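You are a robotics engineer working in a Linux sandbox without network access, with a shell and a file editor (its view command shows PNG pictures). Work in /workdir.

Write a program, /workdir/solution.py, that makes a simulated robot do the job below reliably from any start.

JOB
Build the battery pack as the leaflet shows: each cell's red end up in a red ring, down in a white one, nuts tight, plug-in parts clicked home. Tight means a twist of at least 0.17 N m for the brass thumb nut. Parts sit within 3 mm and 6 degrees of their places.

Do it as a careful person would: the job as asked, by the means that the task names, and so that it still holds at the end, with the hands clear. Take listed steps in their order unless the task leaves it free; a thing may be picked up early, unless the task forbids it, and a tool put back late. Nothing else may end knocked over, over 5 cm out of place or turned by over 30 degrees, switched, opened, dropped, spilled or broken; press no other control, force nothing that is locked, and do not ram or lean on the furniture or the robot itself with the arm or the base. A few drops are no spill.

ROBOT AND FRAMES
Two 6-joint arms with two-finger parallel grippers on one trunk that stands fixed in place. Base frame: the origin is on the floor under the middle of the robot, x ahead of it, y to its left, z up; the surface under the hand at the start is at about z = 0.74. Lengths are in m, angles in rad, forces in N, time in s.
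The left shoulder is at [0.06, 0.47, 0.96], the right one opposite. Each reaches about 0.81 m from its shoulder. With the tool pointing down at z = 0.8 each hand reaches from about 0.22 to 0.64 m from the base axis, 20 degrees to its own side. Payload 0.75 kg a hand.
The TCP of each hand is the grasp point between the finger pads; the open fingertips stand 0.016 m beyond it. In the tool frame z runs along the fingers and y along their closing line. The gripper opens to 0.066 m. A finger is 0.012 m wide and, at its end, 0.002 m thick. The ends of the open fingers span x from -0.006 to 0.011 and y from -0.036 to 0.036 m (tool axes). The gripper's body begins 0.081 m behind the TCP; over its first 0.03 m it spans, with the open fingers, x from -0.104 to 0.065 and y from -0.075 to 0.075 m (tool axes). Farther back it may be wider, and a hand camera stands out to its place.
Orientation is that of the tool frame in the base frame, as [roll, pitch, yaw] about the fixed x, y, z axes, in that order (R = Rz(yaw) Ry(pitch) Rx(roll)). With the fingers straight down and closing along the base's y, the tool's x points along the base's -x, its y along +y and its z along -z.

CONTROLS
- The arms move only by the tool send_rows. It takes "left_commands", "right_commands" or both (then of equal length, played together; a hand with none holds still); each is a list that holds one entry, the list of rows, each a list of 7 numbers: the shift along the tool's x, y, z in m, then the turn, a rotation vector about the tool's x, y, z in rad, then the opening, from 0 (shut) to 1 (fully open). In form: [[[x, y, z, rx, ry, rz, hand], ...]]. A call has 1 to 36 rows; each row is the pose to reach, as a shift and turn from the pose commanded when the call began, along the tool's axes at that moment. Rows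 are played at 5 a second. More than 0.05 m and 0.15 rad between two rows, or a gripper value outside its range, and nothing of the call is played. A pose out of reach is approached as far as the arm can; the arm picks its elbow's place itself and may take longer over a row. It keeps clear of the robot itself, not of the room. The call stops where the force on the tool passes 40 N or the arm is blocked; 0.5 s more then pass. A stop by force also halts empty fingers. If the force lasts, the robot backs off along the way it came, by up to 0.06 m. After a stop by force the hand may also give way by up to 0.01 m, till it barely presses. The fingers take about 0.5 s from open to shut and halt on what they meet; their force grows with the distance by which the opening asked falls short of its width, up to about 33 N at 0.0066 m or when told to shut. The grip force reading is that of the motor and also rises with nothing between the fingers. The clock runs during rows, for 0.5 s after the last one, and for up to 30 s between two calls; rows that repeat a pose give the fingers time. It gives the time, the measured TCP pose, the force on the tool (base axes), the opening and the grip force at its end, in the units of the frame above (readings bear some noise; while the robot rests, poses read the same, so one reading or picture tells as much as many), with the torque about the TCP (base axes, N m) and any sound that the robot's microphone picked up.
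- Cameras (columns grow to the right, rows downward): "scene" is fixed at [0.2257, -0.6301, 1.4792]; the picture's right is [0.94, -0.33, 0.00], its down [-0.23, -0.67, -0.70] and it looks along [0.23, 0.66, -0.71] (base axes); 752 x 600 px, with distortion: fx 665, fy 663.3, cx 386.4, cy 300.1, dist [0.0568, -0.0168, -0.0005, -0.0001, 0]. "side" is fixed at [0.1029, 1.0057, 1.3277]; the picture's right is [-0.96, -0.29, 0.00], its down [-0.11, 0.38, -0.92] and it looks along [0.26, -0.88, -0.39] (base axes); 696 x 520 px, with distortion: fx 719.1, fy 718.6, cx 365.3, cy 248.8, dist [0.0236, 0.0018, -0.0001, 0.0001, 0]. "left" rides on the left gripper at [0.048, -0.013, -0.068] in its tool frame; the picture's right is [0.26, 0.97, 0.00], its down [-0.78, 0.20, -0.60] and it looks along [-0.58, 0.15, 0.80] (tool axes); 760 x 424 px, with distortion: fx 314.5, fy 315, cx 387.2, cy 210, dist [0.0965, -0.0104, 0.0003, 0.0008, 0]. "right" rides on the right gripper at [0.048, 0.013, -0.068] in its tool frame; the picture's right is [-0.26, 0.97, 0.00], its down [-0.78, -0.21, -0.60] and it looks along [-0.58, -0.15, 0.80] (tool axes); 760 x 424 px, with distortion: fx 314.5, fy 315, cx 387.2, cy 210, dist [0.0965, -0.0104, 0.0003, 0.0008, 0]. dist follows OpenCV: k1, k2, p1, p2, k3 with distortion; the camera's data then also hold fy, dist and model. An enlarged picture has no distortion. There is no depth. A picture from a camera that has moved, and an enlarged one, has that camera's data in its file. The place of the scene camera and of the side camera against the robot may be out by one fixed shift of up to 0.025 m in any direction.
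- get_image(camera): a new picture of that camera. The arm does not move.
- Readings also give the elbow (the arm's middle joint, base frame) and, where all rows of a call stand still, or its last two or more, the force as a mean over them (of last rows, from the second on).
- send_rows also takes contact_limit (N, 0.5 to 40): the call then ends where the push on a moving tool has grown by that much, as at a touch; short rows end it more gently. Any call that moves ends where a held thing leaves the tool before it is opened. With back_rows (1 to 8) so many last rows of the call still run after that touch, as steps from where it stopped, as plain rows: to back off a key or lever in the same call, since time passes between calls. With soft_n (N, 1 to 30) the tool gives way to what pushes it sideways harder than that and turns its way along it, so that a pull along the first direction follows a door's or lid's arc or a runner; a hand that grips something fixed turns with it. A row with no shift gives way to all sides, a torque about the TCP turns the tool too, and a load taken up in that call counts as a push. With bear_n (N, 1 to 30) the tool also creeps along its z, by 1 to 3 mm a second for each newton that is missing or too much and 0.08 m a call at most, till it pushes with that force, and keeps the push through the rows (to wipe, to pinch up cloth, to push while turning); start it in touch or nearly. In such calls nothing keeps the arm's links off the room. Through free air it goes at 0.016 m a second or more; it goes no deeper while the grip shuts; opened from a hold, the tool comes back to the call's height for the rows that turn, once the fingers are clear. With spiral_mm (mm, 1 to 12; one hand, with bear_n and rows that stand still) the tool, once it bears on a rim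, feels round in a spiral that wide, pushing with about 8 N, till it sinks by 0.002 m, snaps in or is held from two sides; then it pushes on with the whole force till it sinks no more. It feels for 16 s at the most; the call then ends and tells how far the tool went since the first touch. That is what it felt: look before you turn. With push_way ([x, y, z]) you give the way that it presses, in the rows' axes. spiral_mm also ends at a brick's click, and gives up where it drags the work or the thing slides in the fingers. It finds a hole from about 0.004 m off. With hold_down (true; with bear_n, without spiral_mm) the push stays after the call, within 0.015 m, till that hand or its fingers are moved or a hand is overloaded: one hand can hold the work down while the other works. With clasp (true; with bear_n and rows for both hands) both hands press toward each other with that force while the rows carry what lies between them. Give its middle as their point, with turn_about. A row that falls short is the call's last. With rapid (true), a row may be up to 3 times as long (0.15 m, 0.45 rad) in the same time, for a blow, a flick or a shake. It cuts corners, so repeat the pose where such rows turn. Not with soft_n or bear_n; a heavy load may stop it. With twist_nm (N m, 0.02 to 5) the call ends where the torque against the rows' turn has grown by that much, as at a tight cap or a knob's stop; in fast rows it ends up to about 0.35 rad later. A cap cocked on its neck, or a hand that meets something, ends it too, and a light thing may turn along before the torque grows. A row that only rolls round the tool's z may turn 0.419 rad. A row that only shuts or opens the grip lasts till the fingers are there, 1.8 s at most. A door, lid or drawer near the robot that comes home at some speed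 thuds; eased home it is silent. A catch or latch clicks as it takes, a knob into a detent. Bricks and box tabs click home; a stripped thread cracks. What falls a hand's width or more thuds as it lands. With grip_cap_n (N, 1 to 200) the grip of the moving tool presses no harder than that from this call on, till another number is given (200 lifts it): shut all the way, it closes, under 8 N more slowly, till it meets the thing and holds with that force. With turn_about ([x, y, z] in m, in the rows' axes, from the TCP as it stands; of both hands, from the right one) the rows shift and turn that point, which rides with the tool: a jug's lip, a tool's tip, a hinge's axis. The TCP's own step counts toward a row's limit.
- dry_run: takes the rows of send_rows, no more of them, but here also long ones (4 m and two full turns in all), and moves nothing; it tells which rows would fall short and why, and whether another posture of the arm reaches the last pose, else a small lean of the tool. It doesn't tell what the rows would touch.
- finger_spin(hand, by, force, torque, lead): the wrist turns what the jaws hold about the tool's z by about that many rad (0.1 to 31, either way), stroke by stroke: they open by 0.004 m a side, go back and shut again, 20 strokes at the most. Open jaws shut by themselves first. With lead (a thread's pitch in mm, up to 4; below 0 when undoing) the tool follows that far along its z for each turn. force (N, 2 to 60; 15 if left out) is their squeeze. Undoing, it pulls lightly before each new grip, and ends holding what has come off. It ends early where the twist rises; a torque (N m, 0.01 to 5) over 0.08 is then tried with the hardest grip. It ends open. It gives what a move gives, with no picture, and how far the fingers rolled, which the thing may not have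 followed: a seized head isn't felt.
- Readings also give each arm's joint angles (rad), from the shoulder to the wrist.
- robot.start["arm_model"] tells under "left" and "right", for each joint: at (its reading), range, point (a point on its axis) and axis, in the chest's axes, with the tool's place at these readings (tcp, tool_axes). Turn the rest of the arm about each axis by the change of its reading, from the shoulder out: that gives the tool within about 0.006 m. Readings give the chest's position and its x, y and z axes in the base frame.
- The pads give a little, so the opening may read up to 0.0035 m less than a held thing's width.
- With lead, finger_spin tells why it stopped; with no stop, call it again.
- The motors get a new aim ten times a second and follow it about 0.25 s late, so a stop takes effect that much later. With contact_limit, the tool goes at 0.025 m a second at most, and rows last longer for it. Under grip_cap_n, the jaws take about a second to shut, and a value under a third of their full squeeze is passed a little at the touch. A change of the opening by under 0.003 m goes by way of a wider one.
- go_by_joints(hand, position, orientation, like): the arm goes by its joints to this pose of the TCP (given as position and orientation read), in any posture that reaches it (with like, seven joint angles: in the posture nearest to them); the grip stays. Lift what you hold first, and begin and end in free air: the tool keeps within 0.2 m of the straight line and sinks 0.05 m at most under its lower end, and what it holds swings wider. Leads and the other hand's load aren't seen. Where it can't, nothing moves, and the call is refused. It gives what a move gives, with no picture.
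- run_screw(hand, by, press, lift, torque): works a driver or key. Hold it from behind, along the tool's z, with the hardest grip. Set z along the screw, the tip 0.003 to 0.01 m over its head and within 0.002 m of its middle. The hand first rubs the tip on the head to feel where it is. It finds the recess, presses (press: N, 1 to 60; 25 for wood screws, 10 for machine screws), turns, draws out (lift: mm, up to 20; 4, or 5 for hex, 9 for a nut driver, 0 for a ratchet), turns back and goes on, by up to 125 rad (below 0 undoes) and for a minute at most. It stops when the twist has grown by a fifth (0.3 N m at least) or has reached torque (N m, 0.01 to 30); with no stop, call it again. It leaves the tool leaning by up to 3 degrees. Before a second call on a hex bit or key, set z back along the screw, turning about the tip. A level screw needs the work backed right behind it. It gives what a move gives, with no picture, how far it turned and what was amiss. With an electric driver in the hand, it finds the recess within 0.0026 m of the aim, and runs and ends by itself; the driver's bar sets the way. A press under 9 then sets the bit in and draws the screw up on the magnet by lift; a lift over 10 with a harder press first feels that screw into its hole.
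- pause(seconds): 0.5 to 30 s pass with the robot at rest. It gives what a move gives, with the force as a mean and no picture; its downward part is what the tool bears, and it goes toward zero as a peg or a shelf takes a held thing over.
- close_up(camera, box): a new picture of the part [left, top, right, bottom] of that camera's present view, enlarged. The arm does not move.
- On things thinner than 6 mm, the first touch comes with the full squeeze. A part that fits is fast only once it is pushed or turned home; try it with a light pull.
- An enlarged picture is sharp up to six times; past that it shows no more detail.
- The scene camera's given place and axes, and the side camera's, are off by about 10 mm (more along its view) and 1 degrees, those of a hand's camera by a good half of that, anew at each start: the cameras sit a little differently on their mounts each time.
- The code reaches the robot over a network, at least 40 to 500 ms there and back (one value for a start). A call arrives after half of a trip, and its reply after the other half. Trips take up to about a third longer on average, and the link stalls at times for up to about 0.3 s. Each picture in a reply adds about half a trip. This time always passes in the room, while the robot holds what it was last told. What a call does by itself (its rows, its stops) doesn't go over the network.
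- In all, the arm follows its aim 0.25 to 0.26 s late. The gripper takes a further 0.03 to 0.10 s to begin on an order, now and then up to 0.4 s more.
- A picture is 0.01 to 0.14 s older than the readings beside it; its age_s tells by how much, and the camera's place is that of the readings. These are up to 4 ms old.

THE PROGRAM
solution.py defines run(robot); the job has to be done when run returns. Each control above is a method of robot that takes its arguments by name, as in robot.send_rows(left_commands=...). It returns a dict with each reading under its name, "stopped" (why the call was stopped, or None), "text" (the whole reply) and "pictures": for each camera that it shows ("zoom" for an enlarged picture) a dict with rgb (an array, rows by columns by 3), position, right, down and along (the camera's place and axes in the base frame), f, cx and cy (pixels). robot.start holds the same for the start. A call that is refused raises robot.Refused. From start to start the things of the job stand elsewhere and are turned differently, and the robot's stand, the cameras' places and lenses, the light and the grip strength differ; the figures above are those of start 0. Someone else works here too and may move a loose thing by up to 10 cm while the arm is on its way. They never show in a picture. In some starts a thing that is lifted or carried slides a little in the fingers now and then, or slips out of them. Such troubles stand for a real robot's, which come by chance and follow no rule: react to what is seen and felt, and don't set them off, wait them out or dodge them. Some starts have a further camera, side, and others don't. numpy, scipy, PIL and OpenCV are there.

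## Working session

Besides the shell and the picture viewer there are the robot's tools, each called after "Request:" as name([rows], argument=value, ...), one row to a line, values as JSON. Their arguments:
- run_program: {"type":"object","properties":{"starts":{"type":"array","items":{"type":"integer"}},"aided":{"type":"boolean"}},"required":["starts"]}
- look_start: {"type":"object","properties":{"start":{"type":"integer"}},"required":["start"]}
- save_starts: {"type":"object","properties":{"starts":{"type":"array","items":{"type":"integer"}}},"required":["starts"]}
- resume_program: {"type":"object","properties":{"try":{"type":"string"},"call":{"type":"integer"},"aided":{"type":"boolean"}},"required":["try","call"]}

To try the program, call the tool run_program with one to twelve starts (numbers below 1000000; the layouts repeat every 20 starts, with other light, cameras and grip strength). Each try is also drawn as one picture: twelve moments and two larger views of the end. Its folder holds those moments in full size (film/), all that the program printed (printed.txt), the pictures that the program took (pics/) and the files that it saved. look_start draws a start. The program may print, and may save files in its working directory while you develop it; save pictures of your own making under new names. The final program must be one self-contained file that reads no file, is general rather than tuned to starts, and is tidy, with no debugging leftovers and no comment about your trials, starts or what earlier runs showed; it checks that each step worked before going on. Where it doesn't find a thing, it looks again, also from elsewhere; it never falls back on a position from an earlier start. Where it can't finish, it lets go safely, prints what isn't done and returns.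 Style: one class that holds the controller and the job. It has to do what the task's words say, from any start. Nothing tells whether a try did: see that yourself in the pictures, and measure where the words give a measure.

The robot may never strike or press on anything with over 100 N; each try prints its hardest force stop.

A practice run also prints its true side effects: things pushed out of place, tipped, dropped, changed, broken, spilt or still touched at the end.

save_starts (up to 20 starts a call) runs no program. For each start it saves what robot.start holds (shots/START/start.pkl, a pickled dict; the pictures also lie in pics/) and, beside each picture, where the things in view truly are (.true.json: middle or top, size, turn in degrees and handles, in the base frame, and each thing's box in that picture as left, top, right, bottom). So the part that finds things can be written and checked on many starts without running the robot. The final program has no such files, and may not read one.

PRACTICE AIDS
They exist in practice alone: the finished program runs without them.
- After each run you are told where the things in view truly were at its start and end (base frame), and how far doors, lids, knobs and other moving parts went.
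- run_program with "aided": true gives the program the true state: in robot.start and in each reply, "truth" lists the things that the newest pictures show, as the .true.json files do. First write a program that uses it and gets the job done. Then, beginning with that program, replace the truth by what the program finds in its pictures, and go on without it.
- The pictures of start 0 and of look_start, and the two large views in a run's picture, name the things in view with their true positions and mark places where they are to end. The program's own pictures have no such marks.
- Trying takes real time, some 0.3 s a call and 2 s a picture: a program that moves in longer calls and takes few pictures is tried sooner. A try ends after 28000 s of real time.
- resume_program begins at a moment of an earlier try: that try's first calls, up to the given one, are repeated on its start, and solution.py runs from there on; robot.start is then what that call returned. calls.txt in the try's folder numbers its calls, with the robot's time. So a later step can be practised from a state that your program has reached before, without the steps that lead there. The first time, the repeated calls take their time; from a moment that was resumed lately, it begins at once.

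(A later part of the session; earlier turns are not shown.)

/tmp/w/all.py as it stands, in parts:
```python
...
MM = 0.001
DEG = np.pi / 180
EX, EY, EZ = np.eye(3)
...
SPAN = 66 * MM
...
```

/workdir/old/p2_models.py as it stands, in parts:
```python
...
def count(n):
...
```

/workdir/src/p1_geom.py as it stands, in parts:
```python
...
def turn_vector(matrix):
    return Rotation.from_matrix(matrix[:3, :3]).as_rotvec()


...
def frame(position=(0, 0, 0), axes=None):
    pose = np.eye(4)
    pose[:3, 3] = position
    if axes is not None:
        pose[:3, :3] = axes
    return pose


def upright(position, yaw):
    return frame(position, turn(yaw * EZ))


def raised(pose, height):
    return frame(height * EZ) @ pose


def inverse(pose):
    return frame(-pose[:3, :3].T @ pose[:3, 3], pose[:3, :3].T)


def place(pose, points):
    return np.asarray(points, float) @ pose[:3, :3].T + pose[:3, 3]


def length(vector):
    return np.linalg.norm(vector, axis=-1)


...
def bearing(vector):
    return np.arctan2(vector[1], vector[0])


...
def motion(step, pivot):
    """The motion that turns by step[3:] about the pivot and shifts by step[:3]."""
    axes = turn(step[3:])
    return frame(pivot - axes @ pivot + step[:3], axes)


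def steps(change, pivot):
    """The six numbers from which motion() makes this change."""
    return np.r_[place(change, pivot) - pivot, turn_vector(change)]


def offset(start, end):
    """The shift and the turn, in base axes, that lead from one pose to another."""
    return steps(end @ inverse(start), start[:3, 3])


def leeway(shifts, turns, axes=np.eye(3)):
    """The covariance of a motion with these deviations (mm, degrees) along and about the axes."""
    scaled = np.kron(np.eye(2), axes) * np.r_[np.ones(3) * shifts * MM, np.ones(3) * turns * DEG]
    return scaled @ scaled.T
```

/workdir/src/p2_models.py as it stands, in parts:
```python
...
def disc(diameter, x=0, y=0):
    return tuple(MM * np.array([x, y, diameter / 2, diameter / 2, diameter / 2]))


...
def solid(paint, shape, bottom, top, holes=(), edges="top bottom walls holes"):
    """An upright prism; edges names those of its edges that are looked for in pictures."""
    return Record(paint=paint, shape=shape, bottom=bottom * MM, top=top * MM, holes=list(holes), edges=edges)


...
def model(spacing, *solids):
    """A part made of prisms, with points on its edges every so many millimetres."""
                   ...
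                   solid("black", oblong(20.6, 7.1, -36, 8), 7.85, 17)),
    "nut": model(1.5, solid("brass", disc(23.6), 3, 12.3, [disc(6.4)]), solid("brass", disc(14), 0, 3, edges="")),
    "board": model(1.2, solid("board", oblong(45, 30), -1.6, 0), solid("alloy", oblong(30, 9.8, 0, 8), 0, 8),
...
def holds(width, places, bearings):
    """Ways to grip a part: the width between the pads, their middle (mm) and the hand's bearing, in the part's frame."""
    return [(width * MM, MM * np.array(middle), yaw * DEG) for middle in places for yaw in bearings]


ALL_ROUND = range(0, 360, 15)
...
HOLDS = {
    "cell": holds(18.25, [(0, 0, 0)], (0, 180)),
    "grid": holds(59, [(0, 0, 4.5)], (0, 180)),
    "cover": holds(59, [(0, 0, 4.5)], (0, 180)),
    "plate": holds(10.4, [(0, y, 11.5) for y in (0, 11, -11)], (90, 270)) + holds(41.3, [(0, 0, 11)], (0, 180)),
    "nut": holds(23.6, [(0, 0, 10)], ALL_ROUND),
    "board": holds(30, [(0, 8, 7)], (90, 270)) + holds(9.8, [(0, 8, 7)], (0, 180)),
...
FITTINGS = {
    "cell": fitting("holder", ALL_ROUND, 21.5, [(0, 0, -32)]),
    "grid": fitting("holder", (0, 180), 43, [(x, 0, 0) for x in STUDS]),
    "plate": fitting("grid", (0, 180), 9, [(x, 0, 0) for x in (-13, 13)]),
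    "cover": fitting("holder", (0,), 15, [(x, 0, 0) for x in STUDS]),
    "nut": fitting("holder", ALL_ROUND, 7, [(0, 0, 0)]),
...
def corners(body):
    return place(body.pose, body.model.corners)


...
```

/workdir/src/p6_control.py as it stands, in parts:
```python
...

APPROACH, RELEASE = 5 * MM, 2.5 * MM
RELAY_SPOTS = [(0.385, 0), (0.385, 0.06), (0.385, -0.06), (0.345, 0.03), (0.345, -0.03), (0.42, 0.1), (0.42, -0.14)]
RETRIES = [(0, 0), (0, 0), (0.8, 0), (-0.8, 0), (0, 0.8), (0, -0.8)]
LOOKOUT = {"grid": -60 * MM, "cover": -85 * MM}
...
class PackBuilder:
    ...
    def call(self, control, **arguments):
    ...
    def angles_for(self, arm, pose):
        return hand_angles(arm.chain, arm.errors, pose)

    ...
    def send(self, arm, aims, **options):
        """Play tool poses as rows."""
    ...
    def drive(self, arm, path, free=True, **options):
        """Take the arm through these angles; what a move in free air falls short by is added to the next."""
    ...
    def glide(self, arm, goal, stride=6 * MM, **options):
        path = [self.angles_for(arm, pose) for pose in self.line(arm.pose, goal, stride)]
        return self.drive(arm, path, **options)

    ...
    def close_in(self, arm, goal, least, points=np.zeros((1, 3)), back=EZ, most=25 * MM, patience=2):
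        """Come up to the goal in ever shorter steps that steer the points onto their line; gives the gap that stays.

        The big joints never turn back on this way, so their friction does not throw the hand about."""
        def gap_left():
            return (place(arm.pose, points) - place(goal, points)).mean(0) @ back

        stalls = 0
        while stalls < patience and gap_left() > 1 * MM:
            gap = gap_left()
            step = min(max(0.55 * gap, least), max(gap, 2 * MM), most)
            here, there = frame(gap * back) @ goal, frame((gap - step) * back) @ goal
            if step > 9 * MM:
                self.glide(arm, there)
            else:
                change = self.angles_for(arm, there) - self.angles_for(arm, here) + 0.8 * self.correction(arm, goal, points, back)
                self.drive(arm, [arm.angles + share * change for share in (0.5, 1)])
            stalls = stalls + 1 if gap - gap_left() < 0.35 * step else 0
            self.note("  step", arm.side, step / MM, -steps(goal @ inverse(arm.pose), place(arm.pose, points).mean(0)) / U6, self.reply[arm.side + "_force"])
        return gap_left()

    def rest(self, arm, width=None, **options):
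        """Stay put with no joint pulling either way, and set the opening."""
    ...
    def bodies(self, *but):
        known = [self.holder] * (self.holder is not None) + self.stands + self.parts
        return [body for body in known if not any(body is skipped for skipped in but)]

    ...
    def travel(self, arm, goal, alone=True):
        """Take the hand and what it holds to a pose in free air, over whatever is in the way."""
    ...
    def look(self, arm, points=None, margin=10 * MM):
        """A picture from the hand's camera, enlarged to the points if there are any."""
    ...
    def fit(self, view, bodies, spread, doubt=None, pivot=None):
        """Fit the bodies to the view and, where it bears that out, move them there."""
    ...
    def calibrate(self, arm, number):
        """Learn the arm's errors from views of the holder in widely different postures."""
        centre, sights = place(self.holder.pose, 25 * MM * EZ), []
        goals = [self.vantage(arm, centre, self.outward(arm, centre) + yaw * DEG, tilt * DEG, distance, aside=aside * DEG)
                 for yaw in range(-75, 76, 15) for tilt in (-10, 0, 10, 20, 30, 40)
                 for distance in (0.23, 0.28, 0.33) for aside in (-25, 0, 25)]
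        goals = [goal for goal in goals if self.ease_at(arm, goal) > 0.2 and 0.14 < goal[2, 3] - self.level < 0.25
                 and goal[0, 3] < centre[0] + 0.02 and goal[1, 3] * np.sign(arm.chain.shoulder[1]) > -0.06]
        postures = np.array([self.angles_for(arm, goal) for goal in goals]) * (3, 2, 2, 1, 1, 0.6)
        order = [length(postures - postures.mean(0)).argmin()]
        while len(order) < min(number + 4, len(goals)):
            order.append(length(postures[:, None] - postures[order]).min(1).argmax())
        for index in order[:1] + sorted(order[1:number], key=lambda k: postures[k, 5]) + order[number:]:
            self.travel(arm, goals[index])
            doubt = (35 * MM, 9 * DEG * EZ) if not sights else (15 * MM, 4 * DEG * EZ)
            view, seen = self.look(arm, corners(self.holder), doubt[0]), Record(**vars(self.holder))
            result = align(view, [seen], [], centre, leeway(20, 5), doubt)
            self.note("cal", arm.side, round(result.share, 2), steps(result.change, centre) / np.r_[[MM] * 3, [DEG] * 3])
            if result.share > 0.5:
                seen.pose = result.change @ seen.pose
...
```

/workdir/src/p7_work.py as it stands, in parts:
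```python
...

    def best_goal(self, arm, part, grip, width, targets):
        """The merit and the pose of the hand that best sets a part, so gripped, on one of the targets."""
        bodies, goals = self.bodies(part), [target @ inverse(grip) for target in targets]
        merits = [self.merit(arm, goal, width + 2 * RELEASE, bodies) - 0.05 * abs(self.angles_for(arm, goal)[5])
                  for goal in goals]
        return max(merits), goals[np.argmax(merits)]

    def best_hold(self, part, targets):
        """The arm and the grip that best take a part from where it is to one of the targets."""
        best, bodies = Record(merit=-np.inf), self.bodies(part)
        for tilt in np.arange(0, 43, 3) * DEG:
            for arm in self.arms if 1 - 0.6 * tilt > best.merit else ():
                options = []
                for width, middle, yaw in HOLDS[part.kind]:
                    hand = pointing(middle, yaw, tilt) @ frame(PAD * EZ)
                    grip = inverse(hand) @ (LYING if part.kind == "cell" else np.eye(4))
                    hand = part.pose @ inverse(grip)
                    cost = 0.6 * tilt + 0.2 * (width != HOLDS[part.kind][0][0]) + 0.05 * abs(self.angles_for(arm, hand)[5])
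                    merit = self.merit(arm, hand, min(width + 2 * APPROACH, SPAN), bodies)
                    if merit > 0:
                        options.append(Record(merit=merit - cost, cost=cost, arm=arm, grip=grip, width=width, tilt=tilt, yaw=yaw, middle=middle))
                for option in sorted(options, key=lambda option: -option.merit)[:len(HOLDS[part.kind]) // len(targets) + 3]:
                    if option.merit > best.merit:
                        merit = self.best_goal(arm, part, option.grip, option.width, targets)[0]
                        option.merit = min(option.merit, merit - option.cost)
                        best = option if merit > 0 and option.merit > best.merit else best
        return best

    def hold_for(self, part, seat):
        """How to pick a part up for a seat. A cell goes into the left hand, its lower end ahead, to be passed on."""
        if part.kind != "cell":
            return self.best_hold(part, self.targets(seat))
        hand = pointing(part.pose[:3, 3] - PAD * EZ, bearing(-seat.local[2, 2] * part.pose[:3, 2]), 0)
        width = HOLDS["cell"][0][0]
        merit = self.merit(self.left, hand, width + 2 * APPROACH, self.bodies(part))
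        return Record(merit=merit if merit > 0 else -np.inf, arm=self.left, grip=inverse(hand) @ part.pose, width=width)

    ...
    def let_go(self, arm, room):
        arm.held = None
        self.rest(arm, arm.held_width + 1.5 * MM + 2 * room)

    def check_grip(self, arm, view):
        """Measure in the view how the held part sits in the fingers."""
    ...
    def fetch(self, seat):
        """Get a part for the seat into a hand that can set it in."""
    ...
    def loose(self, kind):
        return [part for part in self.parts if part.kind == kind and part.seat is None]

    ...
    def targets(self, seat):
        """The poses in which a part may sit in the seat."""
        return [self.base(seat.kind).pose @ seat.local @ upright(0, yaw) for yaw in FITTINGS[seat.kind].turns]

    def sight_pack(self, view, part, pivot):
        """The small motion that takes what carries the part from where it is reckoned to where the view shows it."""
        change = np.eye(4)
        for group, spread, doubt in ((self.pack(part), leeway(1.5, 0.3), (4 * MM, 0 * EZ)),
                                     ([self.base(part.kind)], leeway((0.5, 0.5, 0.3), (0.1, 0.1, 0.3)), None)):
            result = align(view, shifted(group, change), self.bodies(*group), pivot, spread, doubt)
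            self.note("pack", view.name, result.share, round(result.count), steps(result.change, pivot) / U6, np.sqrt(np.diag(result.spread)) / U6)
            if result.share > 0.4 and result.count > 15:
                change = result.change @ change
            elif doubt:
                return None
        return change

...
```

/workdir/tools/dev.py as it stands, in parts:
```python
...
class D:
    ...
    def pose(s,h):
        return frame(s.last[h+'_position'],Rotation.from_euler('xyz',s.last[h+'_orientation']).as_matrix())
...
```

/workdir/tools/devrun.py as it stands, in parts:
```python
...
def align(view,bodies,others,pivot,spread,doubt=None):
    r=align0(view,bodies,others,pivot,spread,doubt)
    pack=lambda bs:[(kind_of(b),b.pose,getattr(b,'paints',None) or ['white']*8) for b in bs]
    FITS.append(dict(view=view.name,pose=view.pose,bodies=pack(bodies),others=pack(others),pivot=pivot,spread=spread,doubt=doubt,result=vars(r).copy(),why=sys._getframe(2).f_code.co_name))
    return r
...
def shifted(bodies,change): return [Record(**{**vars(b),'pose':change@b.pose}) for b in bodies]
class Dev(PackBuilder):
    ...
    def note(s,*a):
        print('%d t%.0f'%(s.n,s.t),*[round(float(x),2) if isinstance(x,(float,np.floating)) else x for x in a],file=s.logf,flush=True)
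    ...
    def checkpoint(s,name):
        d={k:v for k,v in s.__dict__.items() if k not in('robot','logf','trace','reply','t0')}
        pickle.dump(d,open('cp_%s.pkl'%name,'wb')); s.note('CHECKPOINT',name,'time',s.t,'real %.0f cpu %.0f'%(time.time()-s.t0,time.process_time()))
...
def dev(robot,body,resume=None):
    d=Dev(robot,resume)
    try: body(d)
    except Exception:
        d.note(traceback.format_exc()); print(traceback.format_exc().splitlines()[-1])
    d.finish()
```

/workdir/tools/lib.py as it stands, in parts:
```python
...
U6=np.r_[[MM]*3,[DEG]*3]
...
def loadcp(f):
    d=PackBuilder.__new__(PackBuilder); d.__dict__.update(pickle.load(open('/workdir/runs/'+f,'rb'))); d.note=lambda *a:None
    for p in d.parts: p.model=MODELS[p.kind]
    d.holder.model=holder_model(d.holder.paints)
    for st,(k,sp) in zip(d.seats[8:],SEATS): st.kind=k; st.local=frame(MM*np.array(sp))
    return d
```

```bash
cd /workdir; python3 - <<'E'
import re
def sub(f,a,b):
    s=open(f).read(); assert s.count(a)==1,(f,a,s.count(a)); open(f,'w').write(s.replace(a,b))
f='src/p2_models.py'
sub(f,'''    "nut": model(1.5, solid("brass", disc(23.6), 3, 12.3, [disc(6.4)]), solid("brass", disc(14), 0, 3, edges="")),''',
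'''    "nut": model(1.5, solid("brass", disc(24.4), 4.4, 12, edges="bottom walls"), solid("brass", disc(12), 0, 4.4, edges=""),
                 solid("brass", disc(22.6), 12, 13, [disc(6.55)], "top holes")),''')
sub(f,'holds(23.6, [(0, 0, 10)], ALL_ROUND)','holds(24, [(0, 0, 9.5)], ALL_ROUND)')
f='src/p6_control.py'
sub(f,'''        stalls = 0
        while stalls < patience and gap_left() > 1 * MM:''','''        stalls, sag = 0, arm.sag
        while stalls < patience and gap_left() > 1 * MM:''')
sub(f,'''            stalls = stalls + 1 if gap - gap_left() < 0.35 * step else 0
''','''            stalls, sag = (stalls + 1, sag) if gap - gap_left() < 0.35 * step else (0, arm.sag)
''')
sub(f,'''        return gap_left()

    def rest''','''        arm.sag = sag
        return gap_left()

    def set_opening(self, arm, width):
        arm.opening = float(np.clip(width, 0, SPAN))
        self.send(arm, [arm.sent] * 2)

    def rest''')
f='src/p7_work.py'
sub(f,'''    def best_goal(self, arm, part, grip, width, targets):
        """The merit and the pose of the hand that best sets a part, so gripped, on one of the targets."""''','''    def best_goal(self, arm, part, grip, width, targets, turning=False):
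        """The merit and the pose of the hand that best sets a part, so gripped, on one of the targets.

        With turning, the hand must be able to give the part a clockwise stroke from there."""''')
sub(f,'''                  for goal in goals]
        return max''','''                  for goal in goals]
        if turning:
            merits = np.min([np.roll(merits, k) for k in range(round(STROKE / (ALL_ROUND.step * DEG)) + 1)], axis=0)
        return max''')
sub(f,'def best_hold(self, part, targets):','def best_hold(self, part, targets, turning=False):')
sub(f,'option.grip, option.width, targets)[0]','option.grip, option.width, targets, turning)[0]')
sub(f,'return self.best_hold(part, self.targets(seat))','return self.best_hold(part, self.targets(seat), part.kind == "nut")')
s=open(f).read(); i=s.index('    def sight_pack(')
s=s[:i]+'''    def nearest_target(self, seat, part):
        target = min(self.targets(seat), key=lambda pose: length(offset(pose, part.pose)[3:]))
        is_round = len(FITTINGS[part.kind].turns) > 2
        return target @ upright(0, is_round * turn_vector(inverse(target) @ part.pose)[2])

    def sight_seat(self, view, seat, part):
        """Follow the pack to where the view shows it on the mat; gives the part's seated pose as seen."""
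        pack, base, pivot = self.pack(part), self.base(part.kind), self.targets(seat)[0][:3, 3]
        whole = align(view, pack, self.bodies(*pack), pivot, leeway(1.5, 0.3), (4 * MM, 0 * EZ))
        self.note("pack", view.name, whole.share, round(whole.count), steps(whole.change, pivot) / U6, np.sqrt(np.diag(whole.spread)) / U6)
        if whole.share < 0.4 or whole.count < 25:
            return self.nearest_target(seat, part)
        slide = motion(steps(whole.change, pivot) * (1, 1, 0, 0, 0, 1), pivot)
        for body in pack:
            body.pose = slide @ body.pose
        change = whole.change @ inverse(slide)
        own = align(view, shifted([base], change), self.bodies(base), pivot, leeway((0.5, 0.5, 0.3), (0.1, 0.1, 0.3)))
        self.note("base", view.name, own.share, round(own.count), steps(own.change, pivot) / U6, np.sqrt(np.diag(own.spread)) / U6)
        if own.share > 0.4 and own.count > 15:
            change = own.change @ change
        return change @ self.nearest_target(seat, part)

    def look_at_seat(self, arm, seat, part):
        target = self.nearest_target(seat, part)
        around = target[:3, 3] + 28 * MM * np.array([EX, -EX, EY, -EY]) - (part.kind == "cell") * 11 * MM * EZ
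        return self.look(arm, np.r_[corners(part), place(target, part.model.corners), around], 5 * MM)

    def line_up(self, arm, seat):
        """Look at the held part and the pack; gives the hand's pose that seats the part."""
        view = self.look_at_seat(arm, seat, arm.held)
        self.check_grip(arm, view)
        return self.sight_seat(view, seat, arm.held) @ inverse(arm.grip)

    def insert(self, arm, seat):
        """Set the held part into its seat; where it catches, draw back and try a little aside."""
        part, fitting = arm.held, FITTINGS[seat.kind]
        height = 80 * MM if seat.kind == "cell" else fitting.entry + 25 * MM
        bring_home = self.start_nut if seat.kind == "nut" else self.plug_in if fitting.base == "cover" else self.lower
        for aside in RETRIES:
            goal = self.best_goal(arm, part, arm.grip, arm.held_width, self.targets(seat), seat.kind == "nut")[1]
            self.travel(arm, frame(LOOKOUT.get(seat.kind, 0) * EX) @ raised(goal, height))
            goal = self.line_up(arm, seat)
            points = place(arm.grip, fitting.points * (1, 1, seat.local[2, 2]))
            if seat.kind in LOOKOUT:
                self.glide(arm, raised(goal, height), 10 * MM)
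            else:
                self.close_in(arm, raised(goal, fitting.entry + 12 * MM), 10 * MM, points)
                goal = self.line_up(arm, seat)
            aim = frame(MM * np.r_[aside, 0]) @ goal
            self.close_in(arm, raised(aim, fitting.entry), 2.5 * MM, points)
            self.note("entry")
            if bring_home(arm, seat, aim, points):
                return
            self.glide(arm, raised(arm.pose, goal[2, 3] + fitting.entry + 20 * MM - arm.pose[2, 3]))
        raise RuntimeError(f"the {part.kind} does not go in")

    def lower(self, arm, seat, aim, points):
        """Let a part down that slides into its seat; tells whether it got there."""
        entered = self.close_in(arm, raised(aim, FITTINGS[seat.kind].entry - 4 * MM), 2.5 * MM, points, patience=3) < 1.5 * MM
        return entered and self.close_in(arm, raised(aim, -2 * MM), 3 * MM, points, most=6 * MM) < 4 * MM

    def leave(self, arm, seat, part):
        """Let go of a seated part, rise and check in a picture that it sits right."""
        self.let_go(arm, RELEASE)
        self.glide(arm, raised(arm.pose, 45 * MM))
        if seat.kind in LOOKOUT:
            self.travel(arm, frame(LOOKOUT[seat.kind] * EX + 20 * MM * EZ) @ arm.pose)
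        part.pose = self.nearest_target(seat, part)
        view = self.look(arm, corners(part), 20 * MM)
        part.pose = seated = self.sight_seat(view, seat, part)
        result = self.fit(view, [part], leeway(1.5, 1.5), (4 * MM, 0 * EZ))
        if not result.good or length(offset(seated, part.pose)[:3]) > 2.5 * MM:
            raise RuntimeError(f"the {part.kind} does not sit right")
        part.pose, part.seat, seat.part = self.nearest_target(seat, part), seat, part

    def fill(self, seat):
        self.note("SEAT", seat.kind, seat.local[:3, 3] / MM, seat.local[2, 2])
        arm = self.fetch(seat)
        part = arm.held
        self.insert(arm, seat)
        if seat.kind == "nut":
            self.run_down(arm, seat)
        self.leave(arm, seat, part)

'''
open(f,'w').write(s)
sub('src/p6_control.py','''APPROACH, RELEASE = 5 * MM, 2.5 * MM
''','''APPROACH, RELEASE = 5 * MM, 2.5 * MM
STROKE, PITCH, TIGHT = 90 * DEG, 1 * MM, 0.25
''')
open('src/p8_fasten.py','w').write('''    # ------------------------------------------------------------------------ nuts

    def swing(self, arm, hand, axis, angles, **options):
        """Take the hand round an upright axis: to this pose turned by each of the angles, as a thread would."""
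        poses = [motion(np.r_[PITCH * angle / (2 * np.pi) * EZ, angle * EZ], axis) @ hand for angle in angles]
        return self.drive(arm, [self.angles_for(arm, pose) for pose in poses], **options)

    def stroke(self, arm, nut, push=0, **options):
        """Turn the gripped nut clockwise."""
        return self.swing(arm, raised(arm.pose, -push), nut.pose[:3, 3], np.linspace(0, -STROKE, 15)[1:], free=False, **options)

    def start_nut(self, arm, seat, aim, points):
        """Press the nut lightly on its stud and give it a first stroke; tells whether the thread has taken."""
        self.close_in(arm, raised(aim, 3 * MM), 2.5 * MM, points)
        self.stroke(arm, arm.held, 3 * MM)
        goal = self.line_up(arm, seat)
        miss = place(arm.pose, points[0]) - place(goal, points[0])
        self.note("nut started", miss / MM, self.reply[arm.side + "_force"])
        return length(miss[:2]) < 1.5 * MM and miss[2] < 6.5 * MM

    def sight_nut(self, arm, seat, nut, height):
        """Look at a nut on its stud; gives how high it still stands above the cover."""
        view = self.look_at_seat(arm, seat, nut)
        seated = self.sight_seat(view, seat, nut)
        nut.pose = raised(seated, height)
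        if not self.fit(view, [nut], leeway((0.4, 0.4, 1), 0.5)).good:
            raise RuntimeError("the nut is not seen on its stud")
        return nut.pose[2, 3] - seated[2, 3]

    def run_down(self, arm, seat):
        """Turn a started nut down stroke by stroke, until the twist tells that it is tight."""
        nut, height = arm.held, 5.5 * MM
        hold = motion(np.r_[0, 0, 0, STROKE * EZ], nut.pose[:3, 3]) @ arm.pose
        hold[:3, 3] = HOLDS["nut"][0][1] + hold[:3, 2] * PAD
        arm.held = None
        self.rest(arm)
        for _ in range(40):
            self.set_opening(arm, arm.held_width + 9 * MM)
            goal = frame(nut.pose[:3, 3]) @ hold
            self.swing(arm, goal, nut.pose[:3, 3], np.linspace(-STROKE, 0, 15)[1:])
            height = self.sight_nut(arm, seat, nut, height)
            miss = offset(frame(nut.pose[:3, 3]) @ hold, arm.pose)
            self.set_opening(arm, 0)
            self.note("REGRIP height", height / MM, "miss", miss / U6, "after", offset(frame(nut.pose[:3, 3]) @ hold, arm.pose)[:3] / MM, "w", arm.width / MM, "holder", self.holder.pose[:2, 3] / MM, bearing(self.holder.pose[:3, 0]) / DEG, "sag", arm.sag * 1e3)
            start = arm.pose
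            reply = self.stroke(arm, nut, **({"twist_nm": TIGHT} if height < 2 * MM else {}))
            self.note("STROKE", steps(arm.pose @ inverse(start), nut.pose[:3, 3]) / U6, reply[arm.side + "_force"], list(reply[arm.side + "_ft_torque"]), reply[arm.side + "_grip_force"], reply["stopped"])
            if reply["stopped"]:
                return
            height -= PITCH * STROKE / (2 * np.pi)
        raise RuntimeError("the nut does not come tight")

    # ------------------------------------------------------------------------ plug-in parts

    def plug_in(self, arm, seat, aim, points):
        pass
''')
E
cat > tools/t2.py <<'E'
exec(open('/workdir/tools/lib.py').read())
d=loadcp('018_start4/cp_seat11.pkl')
for k in (12,13):
  for p in d.loose('nut'):
    t=time.time(); h=d.hold_for(p,d.seats[k]); print(k,p.pose[:3,3],h.merit,h.merit>-9 and (h.arm.side,h.tilt/DEG),time.time()-t)
p.pose=upright((.385,0,d.level),0)
for k in (12,13):
    h=d.hold_for(p,d.seats[k]); print(k,p.pose[:3,3],h.merit,h.merit>-9 and (h.arm.side,h.tilt/DEG))
E
python3 tools/t2.py
cat > solution.py <<'E'
exec(open('/workdir/tools/devrun.py').read())
def body(d):
    seat=d.seats[12]
    arm=d.fetch(seat); nut=arm.held
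    d.insert(arm,seat); d.run_down(arm,seat)
    d.checkpoint('stopped'); start=arm.pose
    def st(w):
        r=d.reply; d.note(w,steps(arm.pose@inverse(start),nut.pose[:3,3])/U6,r[arm.side+'_force'],list(r[arm.side+'_ft_torque']),r[arm.side+'_grip_force'])
    d.call('pause',seconds=1); st('pause'); d.look_at_seat(arm,seat,nut)
    for k in range(8):
        d.send(arm,[motion(np.r_[0,0,0,-1.5*DEG*EZ],nut.pose[:3,3])@arm.sent]*3); st('more'); d.note(d.sight_nut(arm,seat,nut,0)/MM)
    d.leave(arm,seat,nut); d.checkpoint('seat12')
def run(robot): dev(robot,body,'/workdir/runs/018_start4/cp_*.pkl')
E
```

```text
12 [0.56 0.07 0.75] 0.2243596734300849 ('left', np.float64(29.999999999999996)) 1.0816395282745361
12 [0.61 0.07 0.75] -0.12037744697468389 ('left', np.float64(36.0)) 0.3986775875091553
13 [0.56 0.07 0.75] -inf False 0.6921343803405762
13 [0.61 0.07 0.75] -inf False 0.35953426361083984
12 [0.39 0.   0.75] 0.2013745957429805 ('left', np.float64(33.0))
13 [0.39 0.   0.75] 0.7695285673073727 ('right', np.float64(14.999999999999998))
```

Request:
resume_program(try="018_start4", call=522)

```text
start 4: the program ran to its end; ended at 944 s after 22 calls; force stops 0; side effects: pack nut is still touched; picture: runs/020_start4/film.png
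truly, at the start (base frame, m): teal lithium cell middle [0.375, 0.245, 0.757], turned 90.0 degrees; teal lithium cell middle [0.375, 0.195, 0.757], turned 90.0 degrees; teal lithium cell middle [0.375, 0.145, 0.757], turned 90.0 degrees; teal lithium cell middle [0.375, 0.095, 0.757], turned 90.0 degrees; teal lithium cell middle [0.475, 0.245, 0.757], turned 90.0 degrees; teal lithium cell middle [0.475, 0.195, 0.757], turned 90.0 degrees; teal lithium cell middle [0.475, 0.145, 0.757], turned 90.0 degrees; teal lithium cell middle [0.475, 0.095, 0.757], turned 90.0 degrees; cell spacer grid middle [0.365, -0.272, 0.769], turned -90.0 degrees; copper contact plate middle [0.585, 0.225, 0.756], turned -90.0 degrees; copper contact plate middle [0.585, 0.14, 0.756], turned -90.0 degrees; battery pack cover middle [0.46, -0.272, 0.767], turned -90.0 degrees; brass thumb nut middle [0.555, 0.078, 0.754], turned 90.0 degrees; brass thumb nut middle [0.61, 0.078, 0.754], turned 90.0 degrees; green temperature probe middle [0.57, -0.262, 0.772], turned -90.0 degrees; blue blade fuse middle [0.57, -0.21, 0.761], turned -90.0 degrees
truly, at the end (base frame, m): teal lithium cell middle [0.488, -0.066, 0.791], turned 133.0 degrees; teal lithium cell middle [0.487, -0.032, 0.791], turned 147.0 degrees; teal lithium cell middle [0.487, -0.006, 0.791], turned -45.0 degrees; teal lithium cell middle [0.521, -0.006, 0.791], turned 151.0 degrees; teal lithium cell middle [0.487, -0.092, 0.791], turned 178.0 degrees; cell spacer grid middle [0.505, -0.049, 0.821], turned 90.0 degrees; copper contact plate middle [0.505, -0.079, 0.831], turned 90.0 degrees; copper contact plate middle [0.505, -0.019, 0.831], turned -90.0 degrees; battery pack cover middle [0.504, -0.049, 0.847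], turned -90.0 degrees; brass thumb nut middle [0.505, 0.023, 0.858], turned 63.0 degrees; brass thumb nut middle [0.61, 0.078, 0.754], turned 90.0 degrees; green temperature probe middle [0.57, -0.262, 0.772], turned -90.0 degrees; red protection module middle [0.57, -0.33, 0.76], turned -90.0 degrees; battery pack base middle [0.505, -0.049, 0.801], turned -90.0 degrees; battery pack project board middle [0.48, -0.049, 0.757], turned -90.0 degrees; battery pack leaflet middle [0.808, -0.042, 0.873], turned -89.0 degrees
KeyError: 'left_force'
```

```bash
cd /workdir; cut -c1-220 runs/020_start4/log.txt
```

```text
522 t906 resumed /workdir/runs/018_start4/cp_seat11.pkl
522 t906 hold nut left 0.22 24.0 30.0 120.0 [0.  0.  9.5]
525 t916 fit v0525 nut 0.64 45 [-0.7  0.2  0.4  0.2  0.2  0. ] [0.1 0.2 0.2 0.4 0.4 8. ]
526 t917   step left 17.01 [ 2.1 -0.8 15.2  0.1 -0.5  0.1] [-7.3, 5.8, 2.5]
527 t918   step left 8.34 [ 0.9 -1.9  7.7 -0.3 -0.2  0.1] [-4.2, 2.8, 3.4]
528 t920   step left 6.0 [ 0.5 -1.9  1.9 -0.3 -0.4 -0.3] [-2.4, 1.0, 3.4]
529 t921   step left 2.0 [-1.1  1.  -3.   0.2  0.5 -0.1] [-7.8, 5.1, 3.5]
530 t922 gripped nut 22.6
533 t929 fit v0533 nut 0.97 55 [-0.3 -0.2 -0.5 -0.3 -0.1 -0. ] [0.3 0.1 0.1 0.3 0.2 1.5]
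533 t929 grip [ 2.2 -0.1  1.7] [-28.2   0.  -49.9]
533 t929 pack v0533 0.83 90 [0.6 0.7 0.2 0.1 0.1 0.1] [0.2 0.  0.1 0.1 0.1 0.1]
533 t929 base v0533 0.0 0 [0. 0. 0. 0. 0. 0.] [0.5 0.5 0.3 0.1 0.1 0.3]
534 t931   step left 11.73 [-2.1  0.9  6.6  0.5  0.3 -0.1] [-9.2, 11.7, -0.4]
535 t932   step left 6.61 [-0.7  0.1  0.3  0.1  0.2  0.2] [2.3, -2.1, 3.7]
536 t932 fit v0536 nut 0.98 54 [-0.1 -0.   0.   0.   0.  -0. ] [0.3 0.1 0.2 0.3 0.2 1.5]
536 t932 grip [ 2.2 -0.1  1.6] [-28.2   0.  -49.9]
536 t932 pack v0536 0.8 100 [ 0.1  0.   0.1 -0.   0.1 -0. ] [0.1 0.  0.1 0.1 0.1 0.1]
536 t932 base v0536 0.0 0 [0. 0. 0. 0. 0. 0.] [0.5 0.5 0.3 0.1 0.1 0.3]
537 t934   step left 7.1 [ 0.5  0.4  6.5  0.   0.1 -0.2] [1.7, -1.4, 3.8]
538 t935   step left 3.56 [0.5 0.9 1.7 0.1 0.2 0.1] [-0.2, -0.8, 3.4]
539 t936   step left 2.0 [-0.7 -0.2  0.2  0.1  0.2  0. ] [0.8, 0.5, 2.4]
539 t936 entry
540 t937   step left 2.5 [-0.5  0.   2.6  0.2  0.3  0.1] [-6.9, 8.7, 3.5]
541 t939   step left 2.5 [ 0.2 -0.1  2.5  0.4 -0.3  0.1] [-0.1, -3.5, 10.7]
542 t940   step left 2.46 [ 0.3 -0.2  1.8  0.2 -0.3  0.2] [-2.1, -0.2, 10.4]
544 t944 fit v0544 nut 0.91 50 [0.  1.6 0.8 0.2 0.6 0. ] [0.1 0.3 0.1 0.2 0.3 1.5]
544 t944 grip [ 3.2 -0.1  0.1] [-28.4   0.6 -49.8]
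544 t944 pack v0544 0.56 151 [-1.8 -0.2 -0.2  0.  -0.3  0.1] [0.1 0.1 0.1 0.1 0.1 0.1]
544 t944 base v0544 0.64 23 [ 0.3  0.5 -0.2  0.   0.1 -0. ] [0.2 0.4 0.2 0.1 0.1 0.1]
544 t944 Traceback (most recent call last):
  File "<string>", line 57, in dev
  File "solution.py", line 5, in body
    d.insert(arm,seat); d.run_down(arm,seat)
    ~~~~~~~~^^^^^^^^^^
  File "all.py", line 1434, in insert
    if bring_home(arm, seat, aim, points):
       ~~~~~~~~~~^^^^^^^^^^^^^^^^^^^^^^^^
  File "all.py", line 1485, in start_nut
    self.note("nut started", miss / MM, self.reply[arm.side + "_force"])
                                        ~~~~~~~~~~^^^^^^^^^^^^^^^^^^^^^
KeyError: 'left_force'

544 t944 CHECKPOINT end time 943.6 real 56 cpu 4
```

```bash
cd /workdir; sed -i 's/self.note("nut started", miss \/ MM, self.reply\[arm.side + "_force"\])/self.note("nut started", miss \/ MM)/' src/p8_fasten.py; grep -n "nut started" src/p8*
```

```text
18:        self.note("nut started", miss / MM)
```

Request:
resume_program(try="018_start4", call=522)

```text
start 4: the program ran to its end; ended at 1396 s after 220 calls; force stops 0; side effects: pack nut is still touched; picture: runs/021_start4/film.png
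truly, at the start (base frame, m): teal lithium cell middle [0.375, 0.245, 0.757], turned 90.0 degrees; teal lithium cell middle [0.375, 0.195, 0.757], turned 90.0 degrees; teal lithium cell middle [0.375, 0.145, 0.757], turned 90.0 degrees; teal lithium cell middle [0.375, 0.095, 0.757], turned 90.0 degrees; teal lithium cell middle [0.475, 0.245, 0.757], turned 90.0 degrees; teal lithium cell middle [0.475, 0.195, 0.757], turned 90.0 degrees; teal lithium cell middle [0.475, 0.145, 0.757], turned 90.0 degrees; teal lithium cell middle [0.475, 0.095, 0.757], turned 90.0 degrees; cell spacer grid middle [0.365, -0.272, 0.769], turned -90.0 degrees; copper contact plate middle [0.585, 0.225, 0.756], turned -90.0 degrees; copper contact plate middle [0.585, 0.14, 0.756], turned -90.0 degrees; battery pack cover middle [0.46, -0.272, 0.767], turned -90.0 degrees; brass thumb nut middle [0.555, 0.078, 0.754], turned 90.0 degrees; brass thumb nut middle [0.61, 0.078, 0.754], turned 90.0 degrees; green temperature probe middle [0.57, -0.262, 0.772], turned -90.0 degrees; blue blade fuse middle [0.57, -0.21, 0.761], turned -90.0 degrees
truly, at the end (base frame, m): teal lithium cell middle [0.49, -0.062, 0.791], turned 137.0 degrees; teal lithium cell middle [0.488, -0.028, 0.791], turned 151.0 degrees; teal lithium cell middle [0.487, -0.002, 0.791], turned -41.0 degrees; teal lithium cell middle [0.521, 0.0, 0.791], turned 154.0 degrees; teal lithium cell middle [0.492, -0.088, 0.791], turned -179.0 degrees; cell spacer grid middle [0.506, -0.044, 0.821], turned 93.0 degrees; copper contact plate middle [0.508, -0.074, 0.831], turned 94.0 degrees; copper contact plate middle [0.505, -0.015, 0.831], turned -86.0 degrees; battery pack cover middle [0.506, -0.045, 0.847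], turned -87.0 degrees; brass thumb nut middle [0.502, 0.028, 0.853], turned 134.0 degrees; brass thumb nut middle [0.61, 0.078, 0.754], turned 90.0 degrees; green temperature probe middle [0.57, -0.262, 0.772], turned -90.0 degrees; red protection module middle [0.57, -0.33, 0.76], turned -90.0 degrees; battery pack base middle [0.506, -0.044, 0.801], turned -87.0 degrees; battery pack project board middle [0.48, -0.049, 0.757], turned -90.0 degrees; battery pack leaflet middle [0.808, -0.042, 0.873], turned -89.0 degrees
RuntimeError: the nut does not come tight
```

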